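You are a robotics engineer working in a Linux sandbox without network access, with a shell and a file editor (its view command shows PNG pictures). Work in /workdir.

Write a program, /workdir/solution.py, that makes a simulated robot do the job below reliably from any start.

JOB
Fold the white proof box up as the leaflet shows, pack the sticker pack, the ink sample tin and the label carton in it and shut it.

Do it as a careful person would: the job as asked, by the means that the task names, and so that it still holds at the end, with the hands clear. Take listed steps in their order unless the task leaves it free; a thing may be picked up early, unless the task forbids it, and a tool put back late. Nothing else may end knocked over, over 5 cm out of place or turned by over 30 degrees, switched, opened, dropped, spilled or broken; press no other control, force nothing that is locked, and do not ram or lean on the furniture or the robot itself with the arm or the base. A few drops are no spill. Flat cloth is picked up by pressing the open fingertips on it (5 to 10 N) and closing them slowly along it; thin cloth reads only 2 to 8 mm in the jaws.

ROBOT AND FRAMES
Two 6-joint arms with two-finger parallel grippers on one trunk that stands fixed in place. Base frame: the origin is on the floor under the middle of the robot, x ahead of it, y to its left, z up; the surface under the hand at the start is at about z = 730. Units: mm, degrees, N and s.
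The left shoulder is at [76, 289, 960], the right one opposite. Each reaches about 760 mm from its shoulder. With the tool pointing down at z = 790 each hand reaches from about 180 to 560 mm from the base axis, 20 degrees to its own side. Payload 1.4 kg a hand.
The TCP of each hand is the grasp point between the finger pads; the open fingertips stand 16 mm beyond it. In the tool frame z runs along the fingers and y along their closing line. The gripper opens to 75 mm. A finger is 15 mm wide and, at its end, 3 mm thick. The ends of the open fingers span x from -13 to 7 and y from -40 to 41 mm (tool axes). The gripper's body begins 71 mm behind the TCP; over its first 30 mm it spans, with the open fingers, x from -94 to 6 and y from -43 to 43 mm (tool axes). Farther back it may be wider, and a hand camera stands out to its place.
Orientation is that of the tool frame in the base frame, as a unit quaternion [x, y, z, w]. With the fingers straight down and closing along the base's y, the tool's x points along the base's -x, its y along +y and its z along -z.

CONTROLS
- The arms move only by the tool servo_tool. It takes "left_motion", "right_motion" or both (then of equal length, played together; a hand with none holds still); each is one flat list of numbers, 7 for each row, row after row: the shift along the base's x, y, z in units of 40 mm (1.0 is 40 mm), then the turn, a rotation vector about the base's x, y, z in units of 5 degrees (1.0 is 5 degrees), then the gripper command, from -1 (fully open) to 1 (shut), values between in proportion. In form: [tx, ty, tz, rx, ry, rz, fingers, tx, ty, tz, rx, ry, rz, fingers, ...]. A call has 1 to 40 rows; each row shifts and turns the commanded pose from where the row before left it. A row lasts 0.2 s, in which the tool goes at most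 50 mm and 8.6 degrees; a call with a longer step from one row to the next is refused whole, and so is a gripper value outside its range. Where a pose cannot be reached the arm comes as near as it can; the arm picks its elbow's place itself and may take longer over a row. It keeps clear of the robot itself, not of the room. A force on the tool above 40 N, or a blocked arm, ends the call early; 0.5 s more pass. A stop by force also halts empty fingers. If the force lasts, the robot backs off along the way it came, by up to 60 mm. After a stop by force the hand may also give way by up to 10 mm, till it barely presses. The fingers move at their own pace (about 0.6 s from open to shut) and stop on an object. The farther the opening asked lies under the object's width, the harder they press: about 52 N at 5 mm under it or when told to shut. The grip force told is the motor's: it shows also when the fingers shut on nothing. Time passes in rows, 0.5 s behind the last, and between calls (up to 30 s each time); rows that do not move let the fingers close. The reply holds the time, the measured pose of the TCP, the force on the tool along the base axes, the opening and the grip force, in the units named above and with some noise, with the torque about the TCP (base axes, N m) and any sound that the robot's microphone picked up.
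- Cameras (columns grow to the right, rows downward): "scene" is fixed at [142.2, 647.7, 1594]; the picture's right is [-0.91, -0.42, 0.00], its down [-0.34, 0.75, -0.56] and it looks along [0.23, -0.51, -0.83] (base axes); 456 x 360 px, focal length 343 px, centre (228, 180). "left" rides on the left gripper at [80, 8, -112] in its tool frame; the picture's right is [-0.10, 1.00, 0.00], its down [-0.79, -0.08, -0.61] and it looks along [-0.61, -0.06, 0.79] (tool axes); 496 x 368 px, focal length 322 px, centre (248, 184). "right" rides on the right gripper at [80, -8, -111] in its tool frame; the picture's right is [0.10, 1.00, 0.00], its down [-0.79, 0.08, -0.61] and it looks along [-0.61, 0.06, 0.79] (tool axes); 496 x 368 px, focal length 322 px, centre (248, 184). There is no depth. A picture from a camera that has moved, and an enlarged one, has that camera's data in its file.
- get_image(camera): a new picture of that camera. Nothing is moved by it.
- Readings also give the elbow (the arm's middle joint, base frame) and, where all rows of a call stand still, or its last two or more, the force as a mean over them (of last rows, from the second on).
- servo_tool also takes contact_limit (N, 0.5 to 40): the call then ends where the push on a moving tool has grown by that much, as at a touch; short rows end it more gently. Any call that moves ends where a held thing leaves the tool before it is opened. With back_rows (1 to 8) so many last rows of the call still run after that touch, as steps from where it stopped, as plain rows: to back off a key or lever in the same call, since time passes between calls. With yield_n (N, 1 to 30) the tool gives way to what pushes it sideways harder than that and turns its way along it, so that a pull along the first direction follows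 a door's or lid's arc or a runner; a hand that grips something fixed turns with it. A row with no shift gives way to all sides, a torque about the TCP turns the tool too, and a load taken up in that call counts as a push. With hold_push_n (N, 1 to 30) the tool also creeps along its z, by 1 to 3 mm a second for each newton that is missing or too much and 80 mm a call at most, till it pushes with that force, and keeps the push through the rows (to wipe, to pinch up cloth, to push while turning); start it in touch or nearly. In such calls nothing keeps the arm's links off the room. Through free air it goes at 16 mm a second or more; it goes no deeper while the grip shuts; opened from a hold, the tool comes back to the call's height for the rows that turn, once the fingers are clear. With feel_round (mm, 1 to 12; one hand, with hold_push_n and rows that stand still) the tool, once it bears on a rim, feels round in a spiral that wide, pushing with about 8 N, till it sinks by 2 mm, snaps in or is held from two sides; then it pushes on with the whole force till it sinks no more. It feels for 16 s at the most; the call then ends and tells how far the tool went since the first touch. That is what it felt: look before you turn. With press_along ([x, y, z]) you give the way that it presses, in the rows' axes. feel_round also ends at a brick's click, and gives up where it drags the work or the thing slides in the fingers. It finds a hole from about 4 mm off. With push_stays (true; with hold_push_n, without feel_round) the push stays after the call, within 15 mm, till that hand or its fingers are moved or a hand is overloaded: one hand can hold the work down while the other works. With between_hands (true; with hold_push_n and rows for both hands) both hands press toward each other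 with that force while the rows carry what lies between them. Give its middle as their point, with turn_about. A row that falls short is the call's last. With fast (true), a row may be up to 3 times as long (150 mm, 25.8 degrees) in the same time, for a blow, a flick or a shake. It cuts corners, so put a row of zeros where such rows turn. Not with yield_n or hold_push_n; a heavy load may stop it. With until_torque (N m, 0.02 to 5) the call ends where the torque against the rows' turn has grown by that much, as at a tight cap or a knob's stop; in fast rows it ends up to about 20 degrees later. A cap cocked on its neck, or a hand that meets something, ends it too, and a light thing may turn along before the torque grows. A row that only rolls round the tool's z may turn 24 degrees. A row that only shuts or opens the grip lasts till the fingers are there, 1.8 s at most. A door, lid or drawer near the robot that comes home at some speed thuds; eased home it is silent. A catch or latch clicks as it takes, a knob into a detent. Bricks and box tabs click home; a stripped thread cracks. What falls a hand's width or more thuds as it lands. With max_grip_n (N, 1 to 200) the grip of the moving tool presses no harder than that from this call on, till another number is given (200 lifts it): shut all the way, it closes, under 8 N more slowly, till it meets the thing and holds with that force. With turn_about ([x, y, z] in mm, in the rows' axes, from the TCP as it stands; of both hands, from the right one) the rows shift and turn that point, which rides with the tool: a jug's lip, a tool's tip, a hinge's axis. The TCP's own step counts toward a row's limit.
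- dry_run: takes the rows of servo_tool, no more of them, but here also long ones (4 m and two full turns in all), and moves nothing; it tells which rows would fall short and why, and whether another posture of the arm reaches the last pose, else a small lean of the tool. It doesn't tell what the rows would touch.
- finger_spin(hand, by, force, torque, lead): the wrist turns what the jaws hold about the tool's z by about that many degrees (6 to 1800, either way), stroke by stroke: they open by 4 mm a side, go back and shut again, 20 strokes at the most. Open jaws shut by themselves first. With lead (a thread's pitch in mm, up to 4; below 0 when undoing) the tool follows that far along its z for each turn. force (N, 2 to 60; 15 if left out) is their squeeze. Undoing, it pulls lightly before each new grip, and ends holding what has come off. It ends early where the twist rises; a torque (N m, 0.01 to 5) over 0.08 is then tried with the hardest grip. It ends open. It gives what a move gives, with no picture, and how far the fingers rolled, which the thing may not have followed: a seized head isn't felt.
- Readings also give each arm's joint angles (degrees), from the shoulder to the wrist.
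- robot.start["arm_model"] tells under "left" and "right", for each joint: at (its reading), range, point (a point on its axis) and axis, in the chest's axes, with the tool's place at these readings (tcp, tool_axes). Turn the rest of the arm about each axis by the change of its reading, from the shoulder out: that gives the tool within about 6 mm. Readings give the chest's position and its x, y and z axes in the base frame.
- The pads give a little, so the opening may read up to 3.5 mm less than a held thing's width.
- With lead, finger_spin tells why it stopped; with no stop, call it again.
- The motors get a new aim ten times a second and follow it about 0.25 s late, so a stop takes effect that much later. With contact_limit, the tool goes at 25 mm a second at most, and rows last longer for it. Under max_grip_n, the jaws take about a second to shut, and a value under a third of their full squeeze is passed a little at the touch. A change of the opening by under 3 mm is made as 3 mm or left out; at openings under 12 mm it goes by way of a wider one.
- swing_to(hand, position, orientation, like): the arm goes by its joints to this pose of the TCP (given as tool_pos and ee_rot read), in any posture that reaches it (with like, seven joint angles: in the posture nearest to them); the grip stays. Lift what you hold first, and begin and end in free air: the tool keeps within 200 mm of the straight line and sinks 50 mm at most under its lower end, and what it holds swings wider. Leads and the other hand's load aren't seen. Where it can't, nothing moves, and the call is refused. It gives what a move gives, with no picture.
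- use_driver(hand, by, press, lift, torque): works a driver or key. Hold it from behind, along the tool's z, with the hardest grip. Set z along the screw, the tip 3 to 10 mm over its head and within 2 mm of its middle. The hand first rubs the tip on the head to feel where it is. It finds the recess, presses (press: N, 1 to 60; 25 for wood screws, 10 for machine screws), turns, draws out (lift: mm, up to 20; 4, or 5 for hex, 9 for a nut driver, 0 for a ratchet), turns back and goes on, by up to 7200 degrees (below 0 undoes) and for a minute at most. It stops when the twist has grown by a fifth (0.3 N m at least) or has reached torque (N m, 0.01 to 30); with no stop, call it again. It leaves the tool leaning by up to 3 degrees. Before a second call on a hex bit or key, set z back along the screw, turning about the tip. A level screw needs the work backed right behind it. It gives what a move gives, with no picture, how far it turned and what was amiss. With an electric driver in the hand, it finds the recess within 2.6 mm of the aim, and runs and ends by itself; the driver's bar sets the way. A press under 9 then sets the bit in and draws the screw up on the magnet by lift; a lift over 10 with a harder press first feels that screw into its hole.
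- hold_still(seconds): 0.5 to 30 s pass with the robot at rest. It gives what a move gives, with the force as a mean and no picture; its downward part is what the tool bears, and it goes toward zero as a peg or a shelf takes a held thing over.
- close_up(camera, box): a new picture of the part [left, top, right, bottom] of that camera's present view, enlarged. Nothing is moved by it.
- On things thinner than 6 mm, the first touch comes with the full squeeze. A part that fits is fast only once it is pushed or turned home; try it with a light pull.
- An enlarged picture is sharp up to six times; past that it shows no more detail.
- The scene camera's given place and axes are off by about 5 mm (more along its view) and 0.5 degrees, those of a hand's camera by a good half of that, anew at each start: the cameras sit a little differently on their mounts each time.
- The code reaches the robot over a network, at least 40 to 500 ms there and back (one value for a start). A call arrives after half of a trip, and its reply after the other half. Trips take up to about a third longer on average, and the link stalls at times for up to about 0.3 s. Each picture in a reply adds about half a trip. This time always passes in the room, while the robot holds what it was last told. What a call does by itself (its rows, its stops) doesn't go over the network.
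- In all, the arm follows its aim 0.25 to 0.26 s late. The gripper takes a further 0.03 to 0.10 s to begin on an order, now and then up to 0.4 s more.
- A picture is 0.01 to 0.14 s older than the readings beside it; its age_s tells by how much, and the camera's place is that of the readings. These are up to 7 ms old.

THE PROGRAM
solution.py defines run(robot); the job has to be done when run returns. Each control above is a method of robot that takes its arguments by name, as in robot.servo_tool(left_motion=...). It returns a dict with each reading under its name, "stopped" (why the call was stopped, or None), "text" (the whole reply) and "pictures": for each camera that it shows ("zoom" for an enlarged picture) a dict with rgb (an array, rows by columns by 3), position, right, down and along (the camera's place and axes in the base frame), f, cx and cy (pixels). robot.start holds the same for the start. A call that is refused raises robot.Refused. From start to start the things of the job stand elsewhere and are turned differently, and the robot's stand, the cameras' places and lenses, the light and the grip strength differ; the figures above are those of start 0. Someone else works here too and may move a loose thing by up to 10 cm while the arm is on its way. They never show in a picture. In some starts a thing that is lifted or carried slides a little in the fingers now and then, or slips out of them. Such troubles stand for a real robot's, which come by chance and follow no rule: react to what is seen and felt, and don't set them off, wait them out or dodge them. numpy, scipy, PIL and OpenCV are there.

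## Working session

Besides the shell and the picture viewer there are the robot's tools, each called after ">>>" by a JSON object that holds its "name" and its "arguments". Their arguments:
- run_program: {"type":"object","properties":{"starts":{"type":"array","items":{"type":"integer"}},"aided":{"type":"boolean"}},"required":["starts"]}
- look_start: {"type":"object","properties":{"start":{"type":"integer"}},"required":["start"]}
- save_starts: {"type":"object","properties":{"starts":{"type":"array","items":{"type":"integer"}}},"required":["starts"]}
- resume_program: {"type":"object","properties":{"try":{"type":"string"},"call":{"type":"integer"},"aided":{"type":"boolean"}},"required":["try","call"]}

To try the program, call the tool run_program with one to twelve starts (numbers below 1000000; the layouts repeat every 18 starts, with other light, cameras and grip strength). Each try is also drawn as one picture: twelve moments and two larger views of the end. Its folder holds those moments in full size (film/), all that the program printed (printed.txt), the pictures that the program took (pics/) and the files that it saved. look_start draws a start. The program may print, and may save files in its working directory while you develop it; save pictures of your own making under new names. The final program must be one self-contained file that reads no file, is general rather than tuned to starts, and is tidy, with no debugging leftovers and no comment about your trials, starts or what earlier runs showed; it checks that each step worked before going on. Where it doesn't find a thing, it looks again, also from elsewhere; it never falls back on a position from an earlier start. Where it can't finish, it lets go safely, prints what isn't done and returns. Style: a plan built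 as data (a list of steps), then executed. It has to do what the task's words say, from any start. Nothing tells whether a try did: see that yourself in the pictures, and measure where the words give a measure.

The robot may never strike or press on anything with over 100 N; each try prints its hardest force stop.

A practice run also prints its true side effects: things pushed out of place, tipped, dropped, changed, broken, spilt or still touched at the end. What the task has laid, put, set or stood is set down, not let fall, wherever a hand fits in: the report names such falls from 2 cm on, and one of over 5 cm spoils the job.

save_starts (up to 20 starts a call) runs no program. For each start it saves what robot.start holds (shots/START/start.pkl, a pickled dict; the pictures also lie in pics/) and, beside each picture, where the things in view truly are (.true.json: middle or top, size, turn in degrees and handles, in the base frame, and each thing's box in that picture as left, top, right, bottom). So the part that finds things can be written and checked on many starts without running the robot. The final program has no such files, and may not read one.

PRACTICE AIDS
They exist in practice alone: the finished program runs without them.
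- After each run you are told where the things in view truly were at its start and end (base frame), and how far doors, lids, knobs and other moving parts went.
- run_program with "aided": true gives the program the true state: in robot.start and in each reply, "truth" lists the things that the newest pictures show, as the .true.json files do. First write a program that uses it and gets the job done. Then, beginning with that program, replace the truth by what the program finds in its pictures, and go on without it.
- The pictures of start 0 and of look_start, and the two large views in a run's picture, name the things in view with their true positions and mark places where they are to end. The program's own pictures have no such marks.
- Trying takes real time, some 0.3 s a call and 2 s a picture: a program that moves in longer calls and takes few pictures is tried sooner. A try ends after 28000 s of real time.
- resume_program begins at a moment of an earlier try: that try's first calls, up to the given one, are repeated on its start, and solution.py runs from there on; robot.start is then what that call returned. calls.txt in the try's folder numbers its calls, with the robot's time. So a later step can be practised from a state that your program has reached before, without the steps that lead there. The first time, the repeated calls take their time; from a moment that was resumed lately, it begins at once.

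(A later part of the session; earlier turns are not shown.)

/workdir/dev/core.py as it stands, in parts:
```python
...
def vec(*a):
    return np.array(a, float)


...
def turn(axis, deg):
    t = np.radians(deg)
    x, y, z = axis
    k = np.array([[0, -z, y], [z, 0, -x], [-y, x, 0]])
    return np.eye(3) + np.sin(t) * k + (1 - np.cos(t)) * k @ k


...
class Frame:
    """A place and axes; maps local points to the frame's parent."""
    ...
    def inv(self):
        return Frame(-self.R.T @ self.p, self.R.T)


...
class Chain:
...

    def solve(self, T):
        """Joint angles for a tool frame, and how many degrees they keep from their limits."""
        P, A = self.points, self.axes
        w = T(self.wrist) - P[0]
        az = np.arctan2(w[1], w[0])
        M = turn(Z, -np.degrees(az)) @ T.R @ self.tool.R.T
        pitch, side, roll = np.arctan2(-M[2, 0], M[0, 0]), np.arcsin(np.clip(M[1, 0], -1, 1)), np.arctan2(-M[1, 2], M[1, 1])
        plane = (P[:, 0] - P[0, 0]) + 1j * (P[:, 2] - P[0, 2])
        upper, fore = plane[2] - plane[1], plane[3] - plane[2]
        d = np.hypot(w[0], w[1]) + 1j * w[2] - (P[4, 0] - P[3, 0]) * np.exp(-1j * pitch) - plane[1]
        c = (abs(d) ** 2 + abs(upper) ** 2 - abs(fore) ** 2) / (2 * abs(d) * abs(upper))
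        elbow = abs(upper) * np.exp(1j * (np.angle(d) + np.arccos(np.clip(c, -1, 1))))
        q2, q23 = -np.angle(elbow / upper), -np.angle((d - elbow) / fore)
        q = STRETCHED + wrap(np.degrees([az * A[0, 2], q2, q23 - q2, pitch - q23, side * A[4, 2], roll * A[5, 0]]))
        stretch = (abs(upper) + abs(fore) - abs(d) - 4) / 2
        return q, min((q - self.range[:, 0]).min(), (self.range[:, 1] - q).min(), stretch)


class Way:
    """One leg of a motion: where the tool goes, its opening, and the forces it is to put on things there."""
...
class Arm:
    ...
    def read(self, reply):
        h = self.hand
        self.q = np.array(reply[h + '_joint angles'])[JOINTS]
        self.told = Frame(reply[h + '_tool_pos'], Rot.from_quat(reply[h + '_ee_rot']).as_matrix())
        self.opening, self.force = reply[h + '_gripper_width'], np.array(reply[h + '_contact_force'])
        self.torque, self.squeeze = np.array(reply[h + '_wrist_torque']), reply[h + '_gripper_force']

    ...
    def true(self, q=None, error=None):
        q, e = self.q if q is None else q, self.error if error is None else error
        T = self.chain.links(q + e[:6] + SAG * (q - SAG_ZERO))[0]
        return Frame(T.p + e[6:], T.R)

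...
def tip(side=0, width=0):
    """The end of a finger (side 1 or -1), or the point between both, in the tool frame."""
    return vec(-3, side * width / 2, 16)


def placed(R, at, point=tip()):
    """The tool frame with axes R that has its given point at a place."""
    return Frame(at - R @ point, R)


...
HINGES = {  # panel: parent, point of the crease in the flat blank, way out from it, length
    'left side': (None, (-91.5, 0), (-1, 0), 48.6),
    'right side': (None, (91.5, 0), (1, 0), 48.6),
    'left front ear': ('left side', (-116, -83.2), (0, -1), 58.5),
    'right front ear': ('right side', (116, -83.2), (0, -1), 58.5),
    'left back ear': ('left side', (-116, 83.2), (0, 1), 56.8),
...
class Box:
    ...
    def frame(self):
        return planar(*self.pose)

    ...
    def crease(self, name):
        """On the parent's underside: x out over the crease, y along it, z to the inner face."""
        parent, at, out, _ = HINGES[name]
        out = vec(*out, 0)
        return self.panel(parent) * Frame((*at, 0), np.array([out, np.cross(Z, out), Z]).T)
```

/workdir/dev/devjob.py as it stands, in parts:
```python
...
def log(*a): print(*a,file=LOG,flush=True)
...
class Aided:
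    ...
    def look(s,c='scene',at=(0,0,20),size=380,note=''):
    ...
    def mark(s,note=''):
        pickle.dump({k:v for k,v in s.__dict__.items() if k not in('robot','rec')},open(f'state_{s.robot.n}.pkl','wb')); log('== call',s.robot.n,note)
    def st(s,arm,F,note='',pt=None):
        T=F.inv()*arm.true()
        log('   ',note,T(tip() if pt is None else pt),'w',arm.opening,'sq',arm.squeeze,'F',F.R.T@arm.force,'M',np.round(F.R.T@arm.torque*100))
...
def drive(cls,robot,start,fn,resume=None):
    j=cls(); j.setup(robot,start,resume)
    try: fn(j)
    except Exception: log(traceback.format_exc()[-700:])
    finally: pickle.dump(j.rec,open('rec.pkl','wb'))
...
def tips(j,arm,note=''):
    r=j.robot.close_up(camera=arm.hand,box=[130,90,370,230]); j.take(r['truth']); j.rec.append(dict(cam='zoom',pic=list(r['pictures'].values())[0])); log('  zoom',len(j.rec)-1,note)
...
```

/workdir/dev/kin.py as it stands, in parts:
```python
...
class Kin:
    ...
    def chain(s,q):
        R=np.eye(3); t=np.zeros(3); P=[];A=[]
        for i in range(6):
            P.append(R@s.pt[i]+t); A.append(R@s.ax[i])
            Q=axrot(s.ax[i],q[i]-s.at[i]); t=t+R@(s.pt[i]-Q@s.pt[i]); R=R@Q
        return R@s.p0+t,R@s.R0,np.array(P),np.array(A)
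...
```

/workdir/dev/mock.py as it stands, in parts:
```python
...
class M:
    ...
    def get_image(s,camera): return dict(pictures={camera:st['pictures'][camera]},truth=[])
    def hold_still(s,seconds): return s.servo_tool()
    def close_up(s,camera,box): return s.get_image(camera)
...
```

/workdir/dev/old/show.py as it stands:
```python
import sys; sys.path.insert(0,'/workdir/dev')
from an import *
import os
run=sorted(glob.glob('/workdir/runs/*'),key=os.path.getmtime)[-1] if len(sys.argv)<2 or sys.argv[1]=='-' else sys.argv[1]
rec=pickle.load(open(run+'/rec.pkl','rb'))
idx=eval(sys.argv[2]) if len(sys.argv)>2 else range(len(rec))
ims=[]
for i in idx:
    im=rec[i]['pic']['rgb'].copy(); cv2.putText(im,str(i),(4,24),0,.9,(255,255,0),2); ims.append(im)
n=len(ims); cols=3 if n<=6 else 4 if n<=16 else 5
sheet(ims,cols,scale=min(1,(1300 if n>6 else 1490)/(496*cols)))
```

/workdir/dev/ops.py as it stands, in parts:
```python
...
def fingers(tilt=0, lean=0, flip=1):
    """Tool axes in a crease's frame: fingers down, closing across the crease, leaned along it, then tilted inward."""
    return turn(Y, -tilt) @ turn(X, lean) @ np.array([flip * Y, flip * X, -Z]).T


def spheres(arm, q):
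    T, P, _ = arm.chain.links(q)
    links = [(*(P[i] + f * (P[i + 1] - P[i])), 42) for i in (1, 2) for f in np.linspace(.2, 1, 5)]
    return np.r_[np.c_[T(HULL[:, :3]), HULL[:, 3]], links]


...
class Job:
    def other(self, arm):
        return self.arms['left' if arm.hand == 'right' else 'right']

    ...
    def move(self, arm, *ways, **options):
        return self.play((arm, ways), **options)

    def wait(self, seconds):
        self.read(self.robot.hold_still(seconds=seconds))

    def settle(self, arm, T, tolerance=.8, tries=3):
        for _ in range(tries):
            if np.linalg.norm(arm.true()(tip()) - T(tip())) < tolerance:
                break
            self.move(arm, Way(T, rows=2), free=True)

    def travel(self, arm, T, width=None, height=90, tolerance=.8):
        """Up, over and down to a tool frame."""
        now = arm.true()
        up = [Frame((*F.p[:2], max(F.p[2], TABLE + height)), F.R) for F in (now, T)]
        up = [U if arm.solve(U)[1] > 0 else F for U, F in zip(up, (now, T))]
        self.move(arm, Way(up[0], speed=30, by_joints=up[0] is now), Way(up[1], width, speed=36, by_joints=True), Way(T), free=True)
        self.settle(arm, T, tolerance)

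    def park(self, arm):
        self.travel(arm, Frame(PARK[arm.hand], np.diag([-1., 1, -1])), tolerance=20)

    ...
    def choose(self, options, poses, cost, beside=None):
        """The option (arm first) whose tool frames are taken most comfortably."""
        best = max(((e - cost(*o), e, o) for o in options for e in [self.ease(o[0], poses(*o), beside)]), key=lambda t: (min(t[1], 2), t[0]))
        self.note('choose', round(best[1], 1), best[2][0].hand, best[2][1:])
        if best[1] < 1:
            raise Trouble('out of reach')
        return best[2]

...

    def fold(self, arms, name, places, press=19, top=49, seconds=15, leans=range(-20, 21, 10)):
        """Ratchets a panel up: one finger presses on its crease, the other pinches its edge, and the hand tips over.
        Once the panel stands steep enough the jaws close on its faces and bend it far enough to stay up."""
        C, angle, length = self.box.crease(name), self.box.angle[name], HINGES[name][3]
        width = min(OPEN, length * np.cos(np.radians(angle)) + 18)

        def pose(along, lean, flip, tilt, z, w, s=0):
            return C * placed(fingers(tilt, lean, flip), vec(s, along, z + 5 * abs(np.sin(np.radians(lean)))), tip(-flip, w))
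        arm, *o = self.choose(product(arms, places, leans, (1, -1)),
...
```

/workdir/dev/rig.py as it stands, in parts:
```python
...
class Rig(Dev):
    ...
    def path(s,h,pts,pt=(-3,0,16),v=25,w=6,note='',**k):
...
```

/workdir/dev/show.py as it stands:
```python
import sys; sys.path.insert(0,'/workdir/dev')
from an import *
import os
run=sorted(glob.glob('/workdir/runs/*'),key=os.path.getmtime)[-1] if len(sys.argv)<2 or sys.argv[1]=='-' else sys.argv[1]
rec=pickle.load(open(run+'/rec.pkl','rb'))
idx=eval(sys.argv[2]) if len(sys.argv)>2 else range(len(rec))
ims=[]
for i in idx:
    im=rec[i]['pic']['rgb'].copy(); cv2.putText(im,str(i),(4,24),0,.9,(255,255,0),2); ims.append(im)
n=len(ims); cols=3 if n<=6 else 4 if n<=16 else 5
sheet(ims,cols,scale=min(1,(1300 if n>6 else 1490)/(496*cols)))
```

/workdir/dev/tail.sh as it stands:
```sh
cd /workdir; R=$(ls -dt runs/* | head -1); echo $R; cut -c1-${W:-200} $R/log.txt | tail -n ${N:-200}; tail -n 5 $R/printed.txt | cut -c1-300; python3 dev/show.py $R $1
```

```bash
cd /workdir; cat > solution.py <<'E'
import sys
sys.path.insert(0,'/workdir/dev')
from devjob import *
def run(robot): drive(J,robot,13,go,('029_start13',4))
def stroke(j,arm,name,o,press,bias,top=45,step=3.2):
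    C=j.box.crease(name); L=HINGES[name][3]; flip=o[2]; width=75
    def pose(tilt,z,w,s): return C*placed(fingers(tilt,o[1],flip),vec(s,o[0],z),tip(-flip,w))
    def way(tilt,w,ask,s,edge,h=0,**k): return Way(pose(tilt,2,w,s),ask,[(tip(-flip,w),-(press+max(edge,0))*Z-h*C.R[:,0]),(tip(flip,w),edge*Z)],**k)
    log(name,o,press,bias)
    t0=-np.degrees(3/width); s0=L+7-width
    j.travel(arm,pose(t0,18,width,s0),width)
    j.move(arm,Way(pose(t0,3,width,s0),speed=10),way(t0,width,width,s0,-5))
    ws=np.arange(width,L-1,-step)[1:]; n=len(ws)
    ways=[]
    k0=3
    for i,w in enumerate(ws):
        f=max(0,(i-k0+1)/(n-k0)); t=t0+(top-t0)*f**1.7
        tt=np.radians(max(t,0)); reach=np.sqrt(max(L*L-(w*np.sin(tt))**2,0)); s=reach-w*np.cos(tt)+max(0,7-3.5*(i+1))
        ways.append(way(t,w,w-3,s,-4 if i<k0-1 else 1+.05*t,bias*min(1,(i+1)/2),rows=2))
        log('     plan',round(w,1),round(t,1),round(s,1)) if name=='left side' else 0
    j.move(arm,*ways,max_grip_n=200)
    j.st(arm,C,'top',tip(-flip,arm.opening)); j.tips(arm); log('        angle',j.box.angle[name])
    j.move(arm,way(t,w+10,w+10,s,0,rows=2),Way(pose(t/2,8,w+10,0),rows=4),Way(pose(0,45,w+10,0)))
    j.look(arm.hand,note='rest')
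def go(j):
    L,R=j.arms['left'],j.arms['right']
    stroke(j,L,'left side',(0,20,1),19,3)
    stroke(j,L,'lid flap',(0,0,1),19,3)
    stroke(j,L,'right side',(0,0,1),19,3)
E
grep -h "choose" runs/02[6-9]*/log.txt runs/03*/log.txt | sort | uniq -c; python3 dev/mock.py 13
```

```text
      1    choose -1.4 left (-40, -40, -1)
      1    choose 0.8 left (-40, 0, 1)
      1    choose 10.3 left (-20, -30, -1)
      1    choose 10.4 left (0, 20, 1)
      1    choose 11.3 left (40, -10, -1)
      1    choose 11.4 left (0, 0, -1)
      1    choose 11.6 left (0, 0, -1)
      1    choose 11.8 left (0, 0, -1)
      3    choose 11.9 left (0, 0, -1)
      3    choose 12 left (-40, 10, 1)
      3    choose 12 left (0, 0)
      6    choose 12 left (0, 0, 1)
      2    choose 12 left (0, 30, 1)
      1    choose 12 left (40, 0, -1)
      1    choose 12 right (0, 30, -1)
      1    choose 7.8 left (0, 0, -1)
      1    choose 8.9 left (-20, -20, -1)
      3    choose 9.5 left (0, 20, 1)
      1   File "/workdir/dev/ops.py", line 94, in choose
left side (0, 20, 1) 19 3
  zoom 0 
lid flap (0, 0, 1) 19 3
  zoom 2 
right side (0, 0, 1) 19 3
  zoom 4 
```

```bash
cd /workdir; sed -i "s/stroke(j,L,'right side',(0,0,1),19,3)/stroke(j,L,'right side',(0,0,-1),19,3)/" solution.py; python3 dev/mock.py 13; grep plan /tmp/log.txt
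```

```text
left side (0, 20, 1) 19 3
  zoom 0 
lid flap (0, 0, 1) 19 3
  zoom 2 
right side (0, 0, -1) 19 3
  zoom 4 

     plan 71.8 -2.3 -19.7
     plan 68.6 -2.3 -20.0
     plan 65.4 -2.3 -16.8
     plan 62.2 0.8 -13.6
     plan 59.0 7.7 -10.5
     plan 55.8 17.6 -7.6
     plan 52.6 30.1 -4.7
     plan 49.4 45.0 -1.1
```

>>> {"name": "resume_program", "arguments": {"try": "029_start13", "call": 4, "aided": true}}

```text
start 13: the program ran to its end; ended at 57 s after 23 calls; force stops 0; side effects: none; picture: runs/036_start13/film.png
truly, at the start (base frame, mm): white proof box middle [362.0, 59.0, 731.0], turned -11.0 degrees; sticker pack middle [306.0, -268.0, 749.0], turned -82.0 degrees; white proof box inside top [362.0, 61.0, 733.0], turned -11.0 degrees; ink sample tin middle [394.0, -265.0, 753.0], turned -85.0 degrees; label carton middle [483.0, -249.0, 752.0], turned -89.0 degrees; white proof box left side middle [247.0, 81.0, 731.0], turned to 0.0 degrees (shut 90.0, open 0.0); proofs board middle [398.0, -260.0, 737.0], turned -85.0 degrees; white proof box left front ear middle [226.0, -29.0, 731.0], turned to -0.0 degrees (shut 90.0, open 0.0); white proof box front wall middle [340.0, -51.0, 731.0], turned to -0.0 degrees (shut 90.0, open 0.0); white proof box inner wall middle [330.0, -106.0, 731.0], turned to -0.0 degrees (shut 90.0, open 0.0); white proof box wall top middle [335.0, -79.0, 731.0], turned to -0.0 degrees (shut 90.0, open 0.0); white proof box left back ear middle [269.0, 190.0, 731.0], turned to 0.0 degrees (shut 90.0, open 0.0); white proof box back wall middle [383.0, 169.0, 731.0], turned to -0.0 degrees (shut 90.0, open 0.0); white proof box right side middle [476.0, 37.0, 731.0], turned to 0.0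 degrees (shut 90.0, open 0.0); white proof box right front ear middle [455.0, -74.0, 731.0], turned to -0.0 degrees (shut 90.0, open 0.0); white proof box right back ear middle [497.0, 146.0, 731.0], turned to 0.0 degrees (shut 90.0, open 0.0)
truly, at the end (base frame, mm): white proof box middle [387.0, 71.0, 732.0], turned -9.0 degrees; sticker pack middle [306.0, -268.0, 749.0], turned -82.0 degrees; white proof box inside top [387.0, 72.0, 733.0], turned -9.0 degrees; ink sample tin middle [394.0, -265.0, 753.0], turned -85.0 degrees; label carton middle [483.0, -249.0, 752.0], turned -89.0 degrees; white proof box right side middle [502.0, 52.0, 732.0], turned to 0.3 degrees (shut 90.0, open 0.0); white proof box right front ear middle [484.0, -59.0, 732.0], turned to 0.0 degrees (shut 90.0, open 0.0); white proof box right back ear middle [519.0, 162.0, 732.0], turned to 0.0 degrees (shut 90.0, open 0.0); white proof box front wall middle [369.0, -40.0, 732.0], turned to 0.1 degrees (shut 90.0, open 0.0); white proof box back wall middle [404.0, 181.0, 732.0], turned to 0.0 degrees (shut 90.0, open 0.0); white proof box wall top middle [364.0, -68.0, 732.0], turned to -0.0 degrees (shut 90.0, open 0.0); white proof box inner wall middle [360.0, -95.0, 732.0], turned to -0.0 degrees (shut 90.0, open 0.0); box leaflet middle [733.0, 126.0, 863.0], turned -105.0 degrees; white proof box right lid wing middle [527.0, 272.0, 732.0], turned to 0.1 degrees (shut 90.0, open 0.0); white proof box left side middle [271.0, 89.0, 732.0], turned to 0.2 degrees (shut 90.0, open 0.0); white proof box lid middle [421.0, 286.0, 732.0], turned to -0.0 degrees (shut 90.0, open 0.0)
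truly, parts that move: white proof box left side turns from 90 (shut) to 0 (open) degrees: 0 at the start, 0 to 0.2 on the way, 0.2 at the end; white proof box left front ear turns from 90 (shut) to 0 (open) degrees: -0 at the start, -0 to 0.1 on the way, 0.1 at the end; white proof box front wall turns from 90 (shut) to 0 (open) degrees: -0 at the start, -0 to 0.1 on the way, 0.1 at the end; white proof box inner wall turns from 90 (shut) to 0 (open) degrees: -0 at the start, -0 to -0 on the way, -0 at the end; white proof box wall top turns from 90 (shut) to 0 (open) degrees: -0 at the start, -0 to -0 on the way, -0 at the end; white proof box left back ear turns from 90 (shut) to 0 (open) degrees: 0 at the start, 0 to 0.1 on the way, 0.1 at the end; white proof box back wall turns from 90 (shut) to 0 (open) degrees: -0 at the start, -0 to 0.1 on the way, 0 at the end; white proof box right side turns from 90 (shut) to 0 (open) degrees: 0 at the start, 0 to 0.3 on the way, 0.3 at the end
```

```bash
cd /workdir; sh dev/tail.sh | grep -v plan
```

```text
runs/036_start13
left side (0, 20, 1) 19 3
    top [-7.3 -4.1  0.7] w 48.0 sq 0.0 F [ 3.2 -1.5 20. ] M [-18.   9.  -1.]
  zoom 0 
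        angle 0.2
  pic1 rest [391.6  72.4  -9. ] tilt 0 
lid flap (0, 0, 1) 19 3
    top [-11.7  -0.1  -0.8] w 35.2 sq 0.1 F [-0.2 -1.3 20.5] M [14. 16. -4.]
  zoom 2 
        angle 0.1
  pic3 rest [391.1  68.8  -9.2] tilt 0 
right side (0, 0, -1) 19 3
    top [-15.    4.   -4.3] w 44.8 sq 0.1 F [-3.   2.  14.2] M [ 3. 24. -2.]
  zoom 4 
        angle 0.3
  pic5 rest [386.5  70.7  -9.1] tilt 0 
```

```bash
cd /workdir; cat > solution.py <<'E'
import sys
sys.path.insert(0,'/workdir/dev')
from devjob import *
def run(robot): drive(J,robot,13,go,('029_start13',4))
def stroke(j,arm,name,o,press,bias,top=45,step=3.2):
    C=j.box.crease(name); L=HINGES[name][3]; flip=o[2]; width=75
    def pose(tilt,z,w,s): return C*placed(fingers(tilt,o[1],flip),vec(s,o[0],z),tip(-flip,w))
    def way(tilt,w,ask,s,edge,h=0,**k): return Way(pose(tilt,2,w,s),ask,[(tip(-flip,w),-(press+max(edge,0))*Z-h*C.R[:,0]),(tip(flip,w),edge*Z)],**k)
    log(name,o,press,bias)
    t0=-np.degrees(3/width); s0=L+5-width
    j.travel(arm,pose(t0,18,width,s0),width)
    j.move(arm,Way(pose(t0,3,width,s0),speed=10),way(t0,width,width,s0,-5))
    w0=L+12.8; t0=-np.degrees(3/w0)
    j.move(arm,*[way(t0,w,w-3,L-w,-5,bias,rows=2) for w in np.linspace(width,w0,4)[1:]],way(t0,w0,w0-3,L-w0,-5,bias,rows=2),max_grip_n=200)
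    j.st(arm,C,'slid',tip(-flip,arm.opening)); j.tips(arm)
    for w,t in zip(w0-step*np.arange(1,5),(3,12,26,45)):
        tt=np.radians(max(t,0)); s=np.sqrt(L*L-(w*np.sin(tt))**2)-w*np.cos(tt)
        j.move(arm,way(t,w,w-3,s,1+.05*t,bias,rows=3))
        j.st(arm,C,f't{t}',tip(-flip,arm.opening)); j.tips(arm); log('        angle',j.box.angle[name])
        if arm.squeeze<1: break
    j.move(arm,way(t,w+10,w+10,s,0,rows=2),Way(pose(t/2,8,w+10,0),rows=4),Way(pose(0,45,w+10,0)))
    j.look(arm.hand,note='rest')
def go(j):
    L,R=j.arms['left'],j.arms['right']
    stroke(j,L,'left side',(0,20,1),19,3)
    stroke(j,L,'lid flap',(0,0,1),19,3)
    stroke(j,L,'right side',(0,0,-1),19,3)
E
python3 dev/mock.py 13 | tail -3
```

```text
  zoom 6 
  zoom 7 
```

>>> {"name": "resume_program", "arguments": {"try": "029_start13", "call": 4, "aided": true}}

```text
start 13: the program ran to its end; ended at 68 s after 45 calls; force stops 0; side effects: none; picture: runs/037_start13/film.png
truly, at the start (base frame, mm): white proof box middle [362.0, 59.0, 731.0], turned -11.0 degrees; sticker pack middle [306.0, -268.0, 749.0], turned -82.0 degrees; white proof box inside top [362.0, 61.0, 733.0], turned -11.0 degrees; ink sample tin middle [394.0, -265.0, 753.0], turned -85.0 degrees; label carton middle [483.0, -249.0, 752.0], turned -89.0 degrees; white proof box left side middle [247.0, 81.0, 731.0], turned to 0.0 degrees (shut 90.0, open 0.0); proofs board middle [398.0, -260.0, 737.0], turned -85.0 degrees; white proof box left front ear middle [226.0, -29.0, 731.0], turned to -0.0 degrees (shut 90.0, open 0.0); white proof box front wall middle [340.0, -51.0, 731.0], turned to -0.0 degrees (shut 90.0, open 0.0); white proof box inner wall middle [330.0, -106.0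, 731.0], turned to -0.0 degrees (shut 90.0, open 0.0); white proof box wall top middle [335.0, -79.0, 731.0], turned to -0.0 degrees (shut 90.0, open 0.0); white proof box left back ear middle [269.0, 190.0, 731.0], turned to 0.0 degrees (shut 90.0, open 0.0); white proof box back wall middle [383.0, 169.0, 731.0], turned to -0.0 degrees (shut 90.0, open 0.0); white proof box right side middle [476.0, 37.0, 731.0], turned to 0.0 degrees (shut 90.0, open 0.0); white proof box right front ear middle [455.0, -74.0, 731.0], turned to -0.0 degrees (shut 90.0, open 0.0); white proof box right back ear middle [497.0, 146.0, 731.0], turned to 0.0 degrees (shut 90.0, open 0.0)
truly, at the end (base frame, mm): white proof box middle [387.0, 67.0, 732.0], turned -9.0 degrees; sticker pack middle [306.0, -268.0, 749.0], turned -82.0 degrees; white proof box inside top [387.0, 69.0, 733.0], turned -9.0 degrees; ink sample tin middle [394.0, -265.0, 753.0], turned -85.0 degrees; label carton middle [483.0, -249.0, 752.0], turned -89.0 degrees; white proof box right side middle [502.0, 49.0, 732.0], turned to 0.1 degrees (shut 90.0, open 0.0); white proof box right front ear middle [484.0, -62.0, 732.0], turned to 0.0 degrees (shut 90.0, open 0.0); white proof box right back ear middle [519.0, 159.0, 732.0], turned to 0.2 degrees (shut 90.0, open 0.0); white proof box front wall middle [369.0, -43.0, 732.0], turned to 0.2 degrees (shut 90.0, open 0.0); white proof box back wall middle [405.0, 178.0, 732.0], turned to 0.0 degrees (shut 90.0, open 0.0); white proof box wall top middle [364.0, -71.0, 732.0], turned to -0.0 degrees (shut 90.0, open 0.0); white proof box inner wall middle [360.0, -98.0, 732.0], turned to -0.0 degrees (shut 90.0, open 0.0); box leaflet middle [733.0, 126.0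, 863.0], turned -105.0 degrees; white proof box right lid wing middle [527.0, 269.0, 732.0], turned to 0.2 degrees (shut 90.0, open 0.0); white proof box left side middle [271.0, 86.0, 732.0], turned to 0.6 degrees (shut 90.0, open 0.0); white proof box lid middle [422.0, 283.0, 732.0], turned to -0.0 degrees (shut 90.0, open 0.0)
truly, parts that move: white proof box left side turns from 90 (shut) to 0 (open) degrees: 0 at the start, 0 to 15.7 on the way, 0.6 at the end; white proof box left front ear turns from 90 (shut) to 0 (open) degrees: -0 at the start, -0 to 0.1 on the way, 0.1 at the end; white proof box front wall turns from 90 (shut) to 0 (open) degrees: -0 at the start, -0 to 0.2 on the way, 0.2 at the end; white proof box inner wall turns from 90 (shut) to 0 (open) degrees: -0 at the start, -0 to -0 on the way, -0 at the end; white proof box wall top turns from 90 (shut) to 0 (open) degrees: -0 at the start, -0 to -0 on the way, -0 at the end; white proof box left back ear turns from 90 (shut) to 0 (open) degrees: 0 at the start, 0 to 0.1 on the way, 0.1 at the end; white proof box back wall turns from 90 (shut) to 0 (open) degrees: -0 at the start, -0 to 0.1 on the way, 0 at the end; white proof box right side turns from 90 (shut) to 0 (open) degrees: 0 at the start, 0 to 10.7 on the way, 0.1 at the end
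```

```bash
cd /workdir; sh dev/tail.sh | grep -v zoom
```

```text
runs/037_start13
left side (0, 20, 1) 19 3
    slid [-3.5 -5.6 -3.5] w 60.5 sq 10.4 F [ 1.3 -1.4 26.4] M [-13.  11. -10.]
    t3 [-6.1 -4.7 -1. ] w 58.2 sq 14.2 F [ 3.6 -0.  19.9] M [-8. 69. -4.]
        angle 6.2
    t12 [-4.6 -5.4 -0.4] w 53.8 sq 6.6 F [ 4.   0.4 21. ] M [-15.  59.  -5.]
        angle 15.7
    t26 [-3.1 -4.9  0.7] w 47.4 sq 0.1 F [ 3.7 -0.5 21.1] M [-15.  31.   1.]
        angle 0.6
  pic4 rest [392.9  73.1  -8.9] tilt 0 LS=1
lid flap (0, 0, 1) 19 3
    slid [-16.4   0.4  -3.1] w 53.4 sq 13.5 F [ 1.3 -0.1 22.9] M [13. 19.  1.]
    t3 [-15.1  -0.3  -1.9] w 50.6 sq 14.3 F [ 2.3 -2.  18.1] M [ 4. 55.  3.]
        angle 7.1
    t12 [-12.3   0.2  -2.2] w 45.4 sq 5.2 F [ 2.7 -2.7 20.7] M [ 8. 60.  7.]
        angle 16.1
    t26 [-9.9 -0.6 -1.4] w 40.3 sq 0.1 F [ 2.5 -1.3 19.1] M [12. 28. -2.]
        angle 0.8
  pic9 rest [391.1  65.6  -9.2] tilt 0 LS=1 FL=1
right side (0, 0, -1) 19 3
    slid [-18.5   4.7  -3.6] w 59.8 sq 5.2 F [ 2.  -0.5 18.5] M [1. 4. 9.]
    t3 [-17.7   4.2  -3. ] w 57.0 sq 11.2 F [ 4.8 -0.4 14.1] M [-3. 58.  9.]
        angle 6.6
    t12 [-15.2   4.8  -2.1] w 52.8 sq 3.1 F [ 3.7 -1.  10.4] M [-0. 57. -9.]
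        angle 0.1
    t26 [-14.9   5.1  -2.6] w 48.0 sq 0.1 F [ 2.9 -0.6 10.1] M [-2. 23.  1.]
        angle 0.1
  pic14 rest [386.8  67.6  -9.2] tilt 0 LS=1 FL=1?
```

```bash
cd /workdir; cat > solution.py <<'E'
import sys
sys.path.insert(0,'/workdir/dev')
from devjob import *
def run(robot): drive(J,robot,13,go,('029_start13',4))
def stroke(j,arm,name,o,press,bias,m):
    C=j.box.crease(name); L=HINGES[name][3]; flip=o[2]; width=L+16
    def pose(tilt,z,w,s): return C*placed(fingers(tilt,o[1],flip),vec(s,o[0],z),tip(-flip,w))
    def way(tilt,w,ask,s,edge,h=0,**k): return Way(pose(tilt,2,w,s),ask,[(tip(-flip,w),-(press+max(edge,0))*Z-h*C.R[:,0]),(tip(flip,w),edge*Z)],**k)
    log(name,o,press,bias,m)
    t0=-np.degrees(3/width); s0=-8
    j.travel(arm,pose(t0,18,width,s0),width)
    j.move(arm,Way(pose(t0,3,width,s0),speed=10),way(t0,width,width,s0,-4))
    j.move(arm,way(t0,L+7,L-7,-7,-4,bias,rows=3),way(t0,L+7,L-7,-7,-4,bias,rows=3),max_grip_n=m)
    j.st(arm,C,'slid',tip(-flip,arm.opening)); j.tips(arm)
    w0=arm.opening
    for t,f in zip((3,12,26,45),(1,.9,.6,0)):
        w=L+(w0-L)*f
        j.move(arm,way(t,w,L-7,L-w,2+.05*t,bias,rows=3))
        j.st(arm,C,f't{t}',tip(-flip,arm.opening)); j.tips(arm); log('        angle',j.box.angle[name])
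        if j.box.angle[name]<2: break
    j.move(arm,way(t,w+10,w+10,L-w,0,rows=2),Way(pose(t/2,8,w+10,0),rows=4),Way(pose(0,45,w+10,0)))
    j.look(arm.hand,note='rest')
def go(j):
    L,R=j.arms['left'],j.arms['right']
    stroke(j,L,'left side',(0,20,1),24,3,13)
    stroke(j,L,'lid flap',(0,0,1),24,3,13)
    stroke(j,L,'right side',(0,0,-1),24,3,13)
E
python3 dev/mock.py 13 | tail -1
```

```text
(no output)
```

>>> {"name": "resume_program", "arguments": {"try": "029_start13", "call": 4, "aided": true}}

```text
start 13: the program ran to its end; ended at 73 s after 51 calls; force stops 0; side effects: none; picture: runs/038_start13/film.png
truly, at the start (base frame, mm): white proof box middle [362.0, 59.0, 731.0], turned -11.0 degrees; sticker pack middle [306.0, -268.0, 749.0], turned -82.0 degrees; white proof box inside top [362.0, 61.0, 733.0], turned -11.0 degrees; ink sample tin middle [394.0, -265.0, 753.0], turned -85.0 degrees; label carton middle [483.0, -249.0, 752.0], turned -89.0 degrees; white proof box left side middle [247.0, 81.0, 731.0], turned to 0.0 degrees (shut 90.0, open 0.0); proofs board middle [398.0, -260.0, 737.0], turned -85.0 degrees; white proof box left front ear middle [226.0, -29.0, 731.0], turned to -0.0 degrees (shut 90.0, open 0.0); white proof box front wall middle [340.0, -51.0, 731.0], turned to -0.0 degrees (shut 90.0, open 0.0); white proof box inner wall middle [330.0, -106.0, 731.0], turned to -0.0 degrees (shut 90.0, open 0.0); white proof box wall top middle [335.0, -79.0, 731.0], turned to -0.0 degrees (shut 90.0, open 0.0); white proof box left back ear middle [269.0, 190.0, 731.0], turned to 0.0 degrees (shut 90.0, open 0.0); white proof box back wall middle [383.0, 169.0, 731.0], turned to -0.0 degrees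 (shut 90.0, open 0.0); white proof box right side middle [476.0, 37.0, 731.0], turned to 0.0 degrees (shut 90.0, open 0.0); white proof box right front ear middle [455.0, -74.0, 731.0], turned to -0.0 degrees (shut 90.0, open 0.0); white proof box right back ear middle [497.0, 146.0, 731.0], turned to 0.0 degrees (shut 90.0, open 0.0)
truly, at the end (base frame, mm): white proof box middle [387.0, 72.0, 732.0], turned -9.0 degrees; sticker pack middle [306.0, -268.0, 749.0], turned -82.0 degrees; white proof box inside top [387.0, 74.0, 733.0], turned -9.0 degrees; ink sample tin middle [394.0, -265.0, 753.0], turned -85.0 degrees; label carton middle [483.0, -249.0, 752.0], turned -89.0 degrees; white proof box right side middle [502.0, 54.0, 735.0], turned to 7.8 degrees (shut 90.0, open 0.0); white proof box right front ear middle [484.0, -57.0, 735.0], turned to 0.0 degrees (shut 90.0, open 0.0); white proof box right back ear middle [519.0, 164.0, 735.0], turned to 0.0 degrees (shut 90.0, open 0.0); white proof box front wall middle [369.0, -38.0, 732.0], turned to 0.0 degrees (shut 90.0, open 0.0); white proof box back wall middle [405.0, 183.0, 731.0], turned to -0.0 degrees (shut 90.0, open 0.0); white proof box wall top middle [364.0, -66.0, 732.0], turned to -0.0 degrees (shut 90.0, open 0.0); white proof box inner wall middle [360.0, -94.0, 732.0], turned to -0.0 degrees (shut 90.0, open 0.0); box leaflet middle [733.0, 126.0, 863.0], turned -105.0 degrees; white proof box right lid wing middle [527.0, 274.0, 732.0], turned to 0.1 degrees (shut 90.0, open 0.0); white proof box left side middle [273.0, 91.0, 739.0], turned to 18.3 degrees (shut 90.0, open 0.0); white proof box lid middle [421.0, 288.0, 731.0], turned to -0.0 degrees (shut 90.0, open 0.0)
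truly, parts that move: white proof box left side turns from 90 (shut) to 0 (open) degrees: 0 at the start, 0 to 47.4 on the way, 18.3 at the end; white proof box left front ear turns from 90 (shut) to 0 (open) degrees: -0 at the start, -0 to -0 on the way, 0 at the end; white proof box front wall turns from 90 (shut) to 0 (open) degrees: -0 at the start, -0 to -0 on the way, 0 at the end; white proof box inner wall turns from 90 (shut) to 0 (open) degrees: -0 at the start, -0 to -0 on the way, -0 at the end; white proof box wall top turns from 90 (shut) to 0 (open) degrees: -0 at the start, -0 to -0 on the way, -0 at the end; white proof box left back ear turns from 90 (shut) to 0 (open) degrees: 0 at the start, 0 to 0 on the way, 0 at the end; white proof box back wall turns from 90 (shut) to 0 (open) degrees: -0 at the start, -0 to 0.1 on the way, -0 at the end; white proof box right side turns from 90 (shut) to 0 (open) degrees: 0 at the start, 0 to 16.7 on the way, 7.8 at the end
```

```bash
cd /workdir; sh dev/tail.sh | grep -v zoom
```

```text
runs/038_start13
left side (0, 20, 1) 24 3 13
    slid [ 6.2 -7.5 -6. ] w 52.8 sq 13.1 F [ 0.2  1.9 25.2] M [ 8. 36. -3.]
    t3 [ 1.  -6.5 -2.1] w 52.8 sq 11.8 F [ 5.6  0.2 24.2] M [-11.  77.  12.]
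        angle 5.9
    t12 [-0.7 -6.1 -1. ] w 52.5 sq 10.2 F [ 5.3 -0.4 24.9] M [-15.  81.   4.]
        angle 15.8
    t26 [-1.9 -6.   0. ] w 50.6 sq 8.6 F [ 3.2  0.9 23.7] M [-12.  51.  -2.]
        angle 31.0
    t45 [ 1.5 -5.2 -0.1] w 45.8 sq 14.9 F [ 4.6 -1.3 24.6] M [ -3.  22. -11.]
        angle 47.4
  pic5 rest [390.1  72.8  -9.2] tilt 0 LS=18
lid flap (0, 0, 1) 24 3 13
    slid [-8.6  2.  -4.5] w 47.0 sq 11.4 F [ 3.9 -1.8 27.1] M [12. 67.  2.]
    t3 [-7.5 -0.5 -2.4] w 47.0 sq 11.0 F [ 3.6 -2.1 21.2] M [14. 65.  3.]
        angle 7.0
    t12 [-8.3  2.1 -3.5] w 46.4 sq 8.0 F [ 4.  -2.5 23.1] M [14. 64.  1.]
        angle 16.7
    t26 [-8.2  0.7 -2.5] w 44.8 sq 9.1 F [ 2.6 -1.6 23.8] M [13. 46.  0.]
        angle 32.6
    t45 [-3.1 -1.2 -0.5] w 37.8 sq 4.7 F [ 2.7 -0.7 21.1] M [ 5. 42. 12.]
        angle 48.0
  pic11 rest [389.5  71.4  -9. ] tilt 0 LS=18 FL=21
right side (0, 0, -1) 24 3 13
    slid [-12.7   0.6  -4.8] w 55.7 sq 14.7 F [ 2.7 -1.  20.3] M [ 5. 52. -1.]
    t3 [-13.    0.5  -3.8] w 55.4 sq 13.4 F [ 4.2 -0.7 17.8] M [-4. 65. -7.]
        angle 6.5
    t12 [-13.4  -0.1  -2.7] w 55.0 sq 10.6 F [ 6.1 -1.5 14.1] M [-0. 66. -3.]
        angle 16.7
    t26 [-10.6   1.   -2.7] w 43.2 sq 0.0 F [ 1.1  1.4 13. ] M [-0. 20.  1.]
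        angle 7.8
    t45 [-10.3   2.3  -4.8] w 43.2 sq 0.0 F [ 3.3 -1.4  9.1] M [-2.  4.  8.]
        angle 7.8
  pic17 rest [386.7  72.4  -9.1] tilt 0 LS=18 RS=8 FL=21?
```

```bash
cd /workdir; python3 - <<'E'
import re
s=open('dev/ops.py').read()
i=s.index("    def fold(self")
s=s[:i]+'''    def fold(self, arms, name, places, length=None, strokes=None, press=25, top=49, seconds=15, leans=range(-30, 31, 10)):
        """Ratchets a panel up: one finger presses on its crease, the other pinches its edge, and the hand tips over.
        Once the panel stands steep enough the jaws close on its faces and bend it far enough to stay up."""
        C, length = self.box.crease(name), length or HINGES[name][3]
        width = length + 16

        def pose(along, lean, flip, tilt, z, w, s=0):
            return C * placed(fingers(tilt, lean, flip), vec(s, along, z + 5 * abs(np.sin(np.radians(lean)))), tip(-flip, w))
        arm, *o = self.choose(product(arms, places, leans, (1, -1)),
                              lambda a, *o: [pose(*o, -3, 30, width, -9), pose(*o, top, 3, length), pose(*o, top, 3, 3), pose(*o, 0, 60, 30)],
                              lambda a, c, l, f: .25 * abs(l) + .02 * abs(c) + .03 * a.radius(C((0, c, 0))))
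        flip = o[2]

        def way(tilt, w, ask, s=0, edge=0., down=press, **k):
            """The inner finger presses at the crease; the outer one presses down too, or lifts."""
            return Way(pose(*o, tilt, 2, w, s), ask, [(tip(-flip, w), -(down + max(edge, 0)) * Z - down / 8 * C.R[:, 0]), (tip(flip, w), edge * Z)], **k)
        level, inside, held = -np.degrees(3 / width), 7, 0
        self.travel(arm, pose(*o, level, 18 + length * np.sin(np.radians(self.box.angle[name])), width, -8), width, tolerance=2)
        self.move(arm, Way(pose(*o, level, 3, width, -8), speed=10), way(level, width, width, -8, -4))
        for stroke in range(7):
            pinch = way(level, length + inside, length - 14, -inside, -4, rows=3)
            self.move(arm, pinch, pinch, max_grip_n=14)
            w = arm.opening
            self.st(arm, C, f'pinch', tip(-flip, w))
            if w < length - 10:
                self.move(arm, *[way(level, v, v - 3, down=19, rows=1) for v in np.arange(w, 0, -5)], way(level, 3, 0, down=19, rows=2), max_grip_n=24)
                self.st(arm, C, f'shut', tip(-flip, arm.opening))
                self.move(arm, *[way(t, 3, 0, 0, 1 + .05 * t, 19 * (1 - t / 100), rows=1) for t in np.linspace(level, top, 9)[1:]])
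                self.wait(seconds)
                self.look(arm.hand, note='top')
                self.move(arm, way(-4, 3, 0, down=6, speed=30), Way(pose(*o, -4, 5, 3)), Way(pose(*o, -4, 8, 3), 26, rows=3), Way(pose(*o, -2, 66, 3, 4)))
                break
            inside = max(0, w - length)
            self.move(arm, *[way(t, w - inside * f, length - 14, inside * (f - 1), 2 + .05 * t, rows=2) for t, f in ((3, 1), (9, .9), (18, .8), (28, .5), (39, .2), (top, 0))])
            held += arm.squeeze > 3
            self.st(arm, C, f'top', tip(-flip, arm.opening))
            if arm.squeeze > 3:
                self.wait(5)
            self.look(arm.hand, note='top')
            inside = 0 if arm.squeeze > 3 else 7
            self.move(arm, way(top, length + 6, length + 6, down=15, rows=2), way(level, width - 6, width - 6 + inside, -inside, down=15, speed=30), max_grip_n=40)
            if held == strokes:
                self.move(arm, Way(pose(*o, 0, 5, width), width), Way(pose(*o, 0, 60, width)))
                break
        self.look(arm.hand, note='done')

    def hold(self, arm, at, away, force=16):
        """Presses the blank down with the open fingertips, the hand leaning away from the work."""
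        B = self.box.frame()

        def pose(arm, yaw, lean, z=2):
            return B * placed(turn(Z, yaw) @ fingers(0, lean), vec(*at, z + 5 * abs(np.sin(np.radians(lean)))))

        def cost(arm, yaw, lean):
            return .3 * np.linalg.norm(B.inv().R @ pose(arm, yaw, lean).R[:, 2] * (57, 57, 0) + vec(*away, 0))
        o = self.choose(product([arm], range(0, 360, 15), range(-45, 46, 15)), lambda *o: [pose(*o), pose(*o, 70)], cost)
        self.travel(arm, pose(*o, 15), 60, tolerance=3)
        self.move(arm, Way(pose(*o, 3), speed=10), Way(pose(*o), push=[(tip(), -force * Z)]))

    def let_go(self, arm):
        T = arm.true(arm.goal)
        self.move(arm, Way(T, rows=2), Way(Frame(T.p + 75 * Z, T.R)))

    def push_ear(self, arm, name, top=146, seconds=15):
        """Sweeps an ear round its upright crease with the shut fingers."""
        B = self.box.frame()
        _, at, out, _ = HINGES[name]
        out, inward = vec(*out, 0), vec(-np.sign(at[0]), 0, 0)
        hinge = vec(0, at[1], 0) - inward * (91.5 + 22 / np.tan(np.radians(self.box.angle[HINGES[name][0]])))

        def pose(arm, yaw, lean, a, z=20):
            c, s = np.cos(np.radians(a)), np.sin(np.radians(a))
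            return B * placed(turn(Z, yaw) @ fingers(0, lean), hinge + 40 * (c * out + s * inward) + 7 * (s * out - c * inward) + z * Z)
        first = self.box.angle[name] - 22
        o = self.choose(product([arm], range(0, 360, 15), range(-30, 31, 10)), lambda *o: [pose(*o, first, 75), pose(*o, first), pose(*o, 70), pose(*o, top)],
                        lambda a, y, l: .3 * abs(l), self.hull(self.other(arm)))
        self.travel(arm, pose(*o, first), 0, tolerance=2)
        self.move(arm, *[Way(pose(*o, a), rows=1) for a in np.linspace(first, top, 14)[1:]], free=True)
        self.settle(arm, pose(*o, top), 1.5)
        self.wait(seconds)
        self.look(arm.hand, note='top')
        self.move(arm, *[Way(pose(*o, a), rows=1) for a in np.linspace(top, 62, 6)[1:]], Way(pose(*o, 62, 85)), free=True)
        self.look(arm.hand, note='done')

    def hull(self, arm):
        return spheres(arm, arm.q)
'''
open('dev/ops.py','w').write(s)
s=open('dev/core.py').read()
s=s.replace('''    def solve(self, T):
        q, _ = self.chain''','''    def radius(self, point):
        return np.linalg.norm((point - self.chain.points[0])[:2])

    def solve(self, T):
        q, _ = self.chain''')
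open('dev/core.py','w').write(s)
E
cat > solution.py <<'E'
import sys
sys.path.insert(0,'/workdir/dev')
from devjob import *
def run(robot): drive(J,robot,13,go,('029_start13',4))
def go(j):
    L,R=j.arms['left'],j.arms['right']
    j.fold([L],'left side',(-40,-20,0,20,40)); j.mark()
    j.fold([L],'right side',(-40,-20,0,20,40)); j.mark()
    r=j.robot.dry_run(left_motion=[0,-3,0,0,0,0,0, -4,-3,0,0,0,0,0, 0,-3,0,0,0,0,0, 12,0,0,0,0,0,0]); log(r['text'], list(r))
E
python3 dev/mock.py 13 | tail
```

```text
== call 35 
   choose 11.8 left (0, 0, -1)
== call 66 
Traceback (most recent call last):
  File "/workdir/dev/devjob.py", line 52, in drive
  File "/workdir/solution.py", line 9, in go
  File "/workdir/dev/devjob.py", line 13, in __getattr__
AttributeError: 'M' object has no attribute 'dry_run'
```

```bash
cd /workdir; sed -i "s/    def hold_still(s,seconds)/    def dry_run(s,**k): return dict(text='',stopped=None)\n    def hold_still(s,seconds)/" dev/mock.py
```

```text
(no output)
```

>>> {"name": "resume_program", "arguments": {"try": "029_start13", "call": 4, "aided": true}}

```text
start 13: the program ran to its end; ended at 137 s after 45 calls; force stops 1, the hardest at 40 N; side effects: none; picture: runs/039_start13/film.png
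truly, at the start (base frame, mm): white proof box middle [362.0, 59.0, 731.0], turned -11.0 degrees; sticker pack middle [306.0, -268.0, 749.0], turned -82.0 degrees; white proof box inside top [362.0, 61.0, 733.0], turned -11.0 degrees; ink sample tin middle [394.0, -265.0, 753.0], turned -85.0 degrees; label carton middle [483.0, -249.0, 752.0], turned -89.0 degrees; white proof box left side middle [247.0, 81.0, 731.0], turned to 0.0 degrees (shut 90.0, open 0.0); proofs board middle [398.0, -260.0, 737.0], turned -85.0 degrees; white proof box left front ear middle [226.0, -29.0, 731.0], turned to -0.0 degrees (shut 90.0, open 0.0); white proof box front wall middle [340.0, -51.0, 731.0], turned to -0.0 degrees (shut 90.0, open 0.0); white proof box inner wall middle [330.0, -106.0, 731.0], turned to -0.0 degrees (shut 90.0, open 0.0); white proof box wall top middle [335.0, -79.0, 731.0], turned to -0.0 degrees (shut 90.0, open 0.0); white proof box left back ear middle [269.0, 190.0, 731.0], turned to 0.0 degrees (shut 90.0, open 0.0); white proof box back wall middle [383.0, 169.0, 731.0], turned to -0.0 degrees (shut 90.0, open 0.0); white proof box right side middle [476.0, 37.0, 731.0], turned to 0.0 degrees (shut 90.0, open 0.0); white proof box right front ear middle [455.0, -74.0, 731.0], turned to -0.0 degrees (shut 90.0, open 0.0); white proof box right back ear middle [497.0, 146.0, 731.0], turned to 0.0 degrees (shut 90.0, open 0.0)
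truly, at the end (base frame, mm): white proof box middle [393.0, 69.0, 732.0], turned -8.0 degrees; sticker pack middle [306.0, -268.0, 749.0], turned -82.0 degrees; white proof box inside top [393.0, 71.0, 733.0], turned -8.0 degrees; ink sample tin middle [394.0, -265.0, 753.0], turned -85.0 degrees; label carton middle [483.0, -249.0, 752.0], turned -89.0 degrees; white proof box right side middle [488.0, 56.0, 756.0], turned to 79.1 degrees (shut 90.0, open 0.0); white proof box right back ear middle [504.0, 166.0, 756.0], turned to 0.0 degrees (shut 90.0, open 0.0); white proof box right front ear middle [473.0, -56.0, 756.0], turned to -0.2 degrees (shut 90.0, open 0.0); white proof box back wall middle [409.0, 180.0, 732.0], turned to -0.0 degrees (shut 90.0, open 0.0); white proof box front wall middle [377.0, -42.0, 732.0], turned to 0.1 degrees (shut 90.0, open 0.0); white proof box left side middle [294.0, 83.0, 755.0], turned to 69.4 degrees (shut 90.0, open 0.0); white proof box wall top middle [373.0, -70.0, 732.0], turned to -0.1 degrees (shut 90.0, open 0.0); white proof box right lid wing middle [529.0, 274.0, 732.0], turned to 0.1 degrees (shut 90.0, open 0.0); white proof box left back ear middle [309.0, 193.0, 755.0], turned to -1.0 degrees (shut 90.0, open 0.0); white proof box inner wall middle [369.0, -97.0, 732.0], turned to -0.1 degrees (shut 90.0, open 0.0); white proof box lid middle [423.0, 285.0, 731.0], turned to 0.0 degrees (shut 90.0, open 0.0)
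truly, parts that move: white proof box left side turns from 90 (shut) to 0 (open) degrees: 0 at the start, 0 to 120.6 on the way, 69.4 at the end; white proof box left front ear turns from 90 (shut) to 0 (open) degrees: -0 at the start, -0 to -0 on the way, 0 at the end; white proof box front wall turns from 90 (shut) to 0 (open) degrees: -0 at the start, -0 to 0.3 on the way, 0.1 at the end; white proof box inner wall turns from 90 (shut) to 0 (open) degrees: -0 at the start, -0.1 to -0 on the way, -0.1 at the end; white proof box wall top turns from 90 (shut) to 0 (open) degrees: -0 at the start, -0.1 to -0 on the way, -0.1 at the end; white proof box left back ear turns from 90 (shut) to 0 (open) degrees: 0 at the start, -3 to 0 on the way, -1 at the end; white proof box back wall turns from 90 (shut) to 0 (open) degrees: -0 at the start, -0.2 to 0.2 on the way, -0 at the end; white proof box right side turns from 90 (shut) to 0 (open) degrees: 0 at the start, 0 to 133.6 on the way, 79.1 at the end
```

```bash
cd /workdir; W=400 sh dev/tail.sh | grep -v zoom; tail -3 runs/039*/calls.txt | cut -c1-100
```

```text
runs/039_start13
   choose 9.5 left (0, 20, 1)
    pinch [ 7.2 -9.9 -6.8] w 52.5 sq 14.1 F [ 2.9  2.1 26. ] M [-3. 55.  5.]
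    top [ 1.3 -7.4 -0.3] w 45.8 sq 13.6 F [ 2.5 -0.3 24.2] M [-4. 13.  3.]
  pic0 top [390.3  73.5  -9.1] tilt 0 LS=52
    pinch [12.6 -7.5 -5.5] w 44.2 sq 15.3 F [ 4.4  2.7 24.6] M [-7. 61.  2.]
    top [ 1.2 -4.9 -0.2] w 43.5 sq 11.8 F [ 6.3 -0.5 24.3] M [-0. 19. -5.]
  pic1 top [389.1  74.   -9.2] tilt 0 LS=70
    pinch [ 14.9 -10.4  -6.6] w 35.2 sq 2.4 F [ 3.8  1.8 26.4] M [-6. 58.  8.]
    shut [ 7.2 -8.  -1.1] w 2.6 sq 26.6 F [ 2.3 -2.  21.4] M [-15.   5.  -6.]
  pic2 top [440.5  58.8 -10.8] tilt 0 LS=121 RS=1 LBE=-3 RBE=1
  pic3 done [393.3  74.3  -7.9] tilt 0 LS=71 RS=1 LBE=-1 RBE=1
== call 23 
   choose 12 left (20, 0, -1)
    pinch [-12.9  22.4  -5.6] w 55.0 sq 14.4 F [ 4.8  0.6 21.8] M [ 2. 54.  1.]
    top [-9.3 22.2 -5.5] w 35.5 sq 0.0 F [3.2 0.2 7. ] M [-2. -2.  2.]
  pic4 top [392.2  75.   -7.9] tilt 0 LS=71 RS=6 LBE=-1 RBE=1
    pinch [-8.5 23.6 -5.1] w 50.9 sq 9.6 F [ 2.7  0.2 20.9] M [-0. 45.  0.]
    top [-7.3 23.6 -5.6] w 35.8 sq 0.0 F [ 1.7 -0.2  8.4] M [-9. -9. -3.]
  pic5 top [391.7  74.8  -7.8] tilt 0 LS=71 RS=18 LBE=-1 RBE=1
    pinch [-7.8 24.8 -5.1] w 46.1 sq 14.6 F [ 0.9  1.  20.5] M [-2. 38.  3.]
    top [-6.4 24.1 -3.2] w 40.6 sq 10.1 F [-2.9  1.8 14.7] M [ 5. 37. -5.]
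  pic6 top [392.1  74.6  -7.8] tilt 0 LS=71 RS=72 LBE=-1 RBE=1
  !! 41 stopped in row 10 (left hand): the force on the tool passed its limit at 40 N (the readings are from after the stop); the commanded pose is now the measured one stopped in row 10 (left hand): the force on the tool passed its limit at 40 N (the readings are from after the stop); the commanded pose is now the measured one
    pinch [-6.1 24.9 -5.4] w 36.8 sq 0.7 F [ 0.6 -1.1 21.2] M [-2. 37.  8.]
    shut [-9.9 23.8 -5.9] w 2.6 sq 26.7 F [ 4.6 -0.4 20.9] M [-7. 21.  0.]
  pic7 top [386.4  72.1  -7.7] tilt 0 LS=69 RS=134 LBE=-1
  pic8 done [392.8  69.1  -8.1] tilt 0 LS=69 RS=79 LBE=-1
== call 48 
left hand would fall short: row 1, 2, 3, 4 (row 1: joint 4, 6 at its end (1 is at the shoulder); short by 7.0 mm and 0.0 degrees; no clear posture reaches the last pose from here) ['stopped', 'text', 'left hand would fall short', 'truth', 'pictures']
47 137.2 s servo_tool
48 137.2 s get_image
49 137.4 s dry_run
```

```bash
cd /workdir; python3 - <<'E'
s=open('dev/ops.py').read()
s=s.replace("pose(*o, top, 3, 3), pose","pose(*o, over, 3, 3), pose").replace("top=49, seconds","top=49, over=57, seconds").replace("np.linspace(level, top, 9)[1:]","np.linspace(level, over, 10)[1:]")
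s=s.replace("down=15, rows=2), way(level, width - 6, width - 6 + inside, -inside, down=15, speed=30)","down=12, rows=2), way(level, width - 6, width - 6 + inside, -inside, down=12, speed=22)")
open('dev/ops.py','w').write(s)
E
cat > solution.py <<'E'
import sys
sys.path.insert(0,'/workdir/dev')
from devjob import *
def run(robot): drive(J,robot,13,go,('039_start13',48))
def go(j):
    L,R=j.arms['left'],j.arms['right']
    j.fold([L],'left side',(-40,-20,0,20,40)); j.mark()
    j.hold(R,(0,-110),(0,-20))
    j.push_ear(L,'left back ear'); j.push_ear(L,'right back ear'); j.look(note='scene'); j.let_go(R); j.park(R); j.mark()
    j.fold([L],'wall top',(-15,0,15),length=52.7,strokes=2); j.mark()
    j.hold(L,(0,10),(0,30))
    j.push_ear(R,'left front ear'); j.push_ear(R,'right front ear'); j.look(note='scene'); j.mark()
E
python3 dev/mock.py 13 | tail -20
```

```text
   choose 4.6 left (0, 30, 1)
== call 79 
   choose 12 right (180, -15)
   choose 12 left (135, 0)
   choose 12 left (15, -10)
== call 96 
   choose 12 left (-15, 10, -1)
== call 127 
   choose 12 left (0, -30)
   choose 11.0 right (45, 30)
   choose 8.9 right (30, 30)
== call 142 
```

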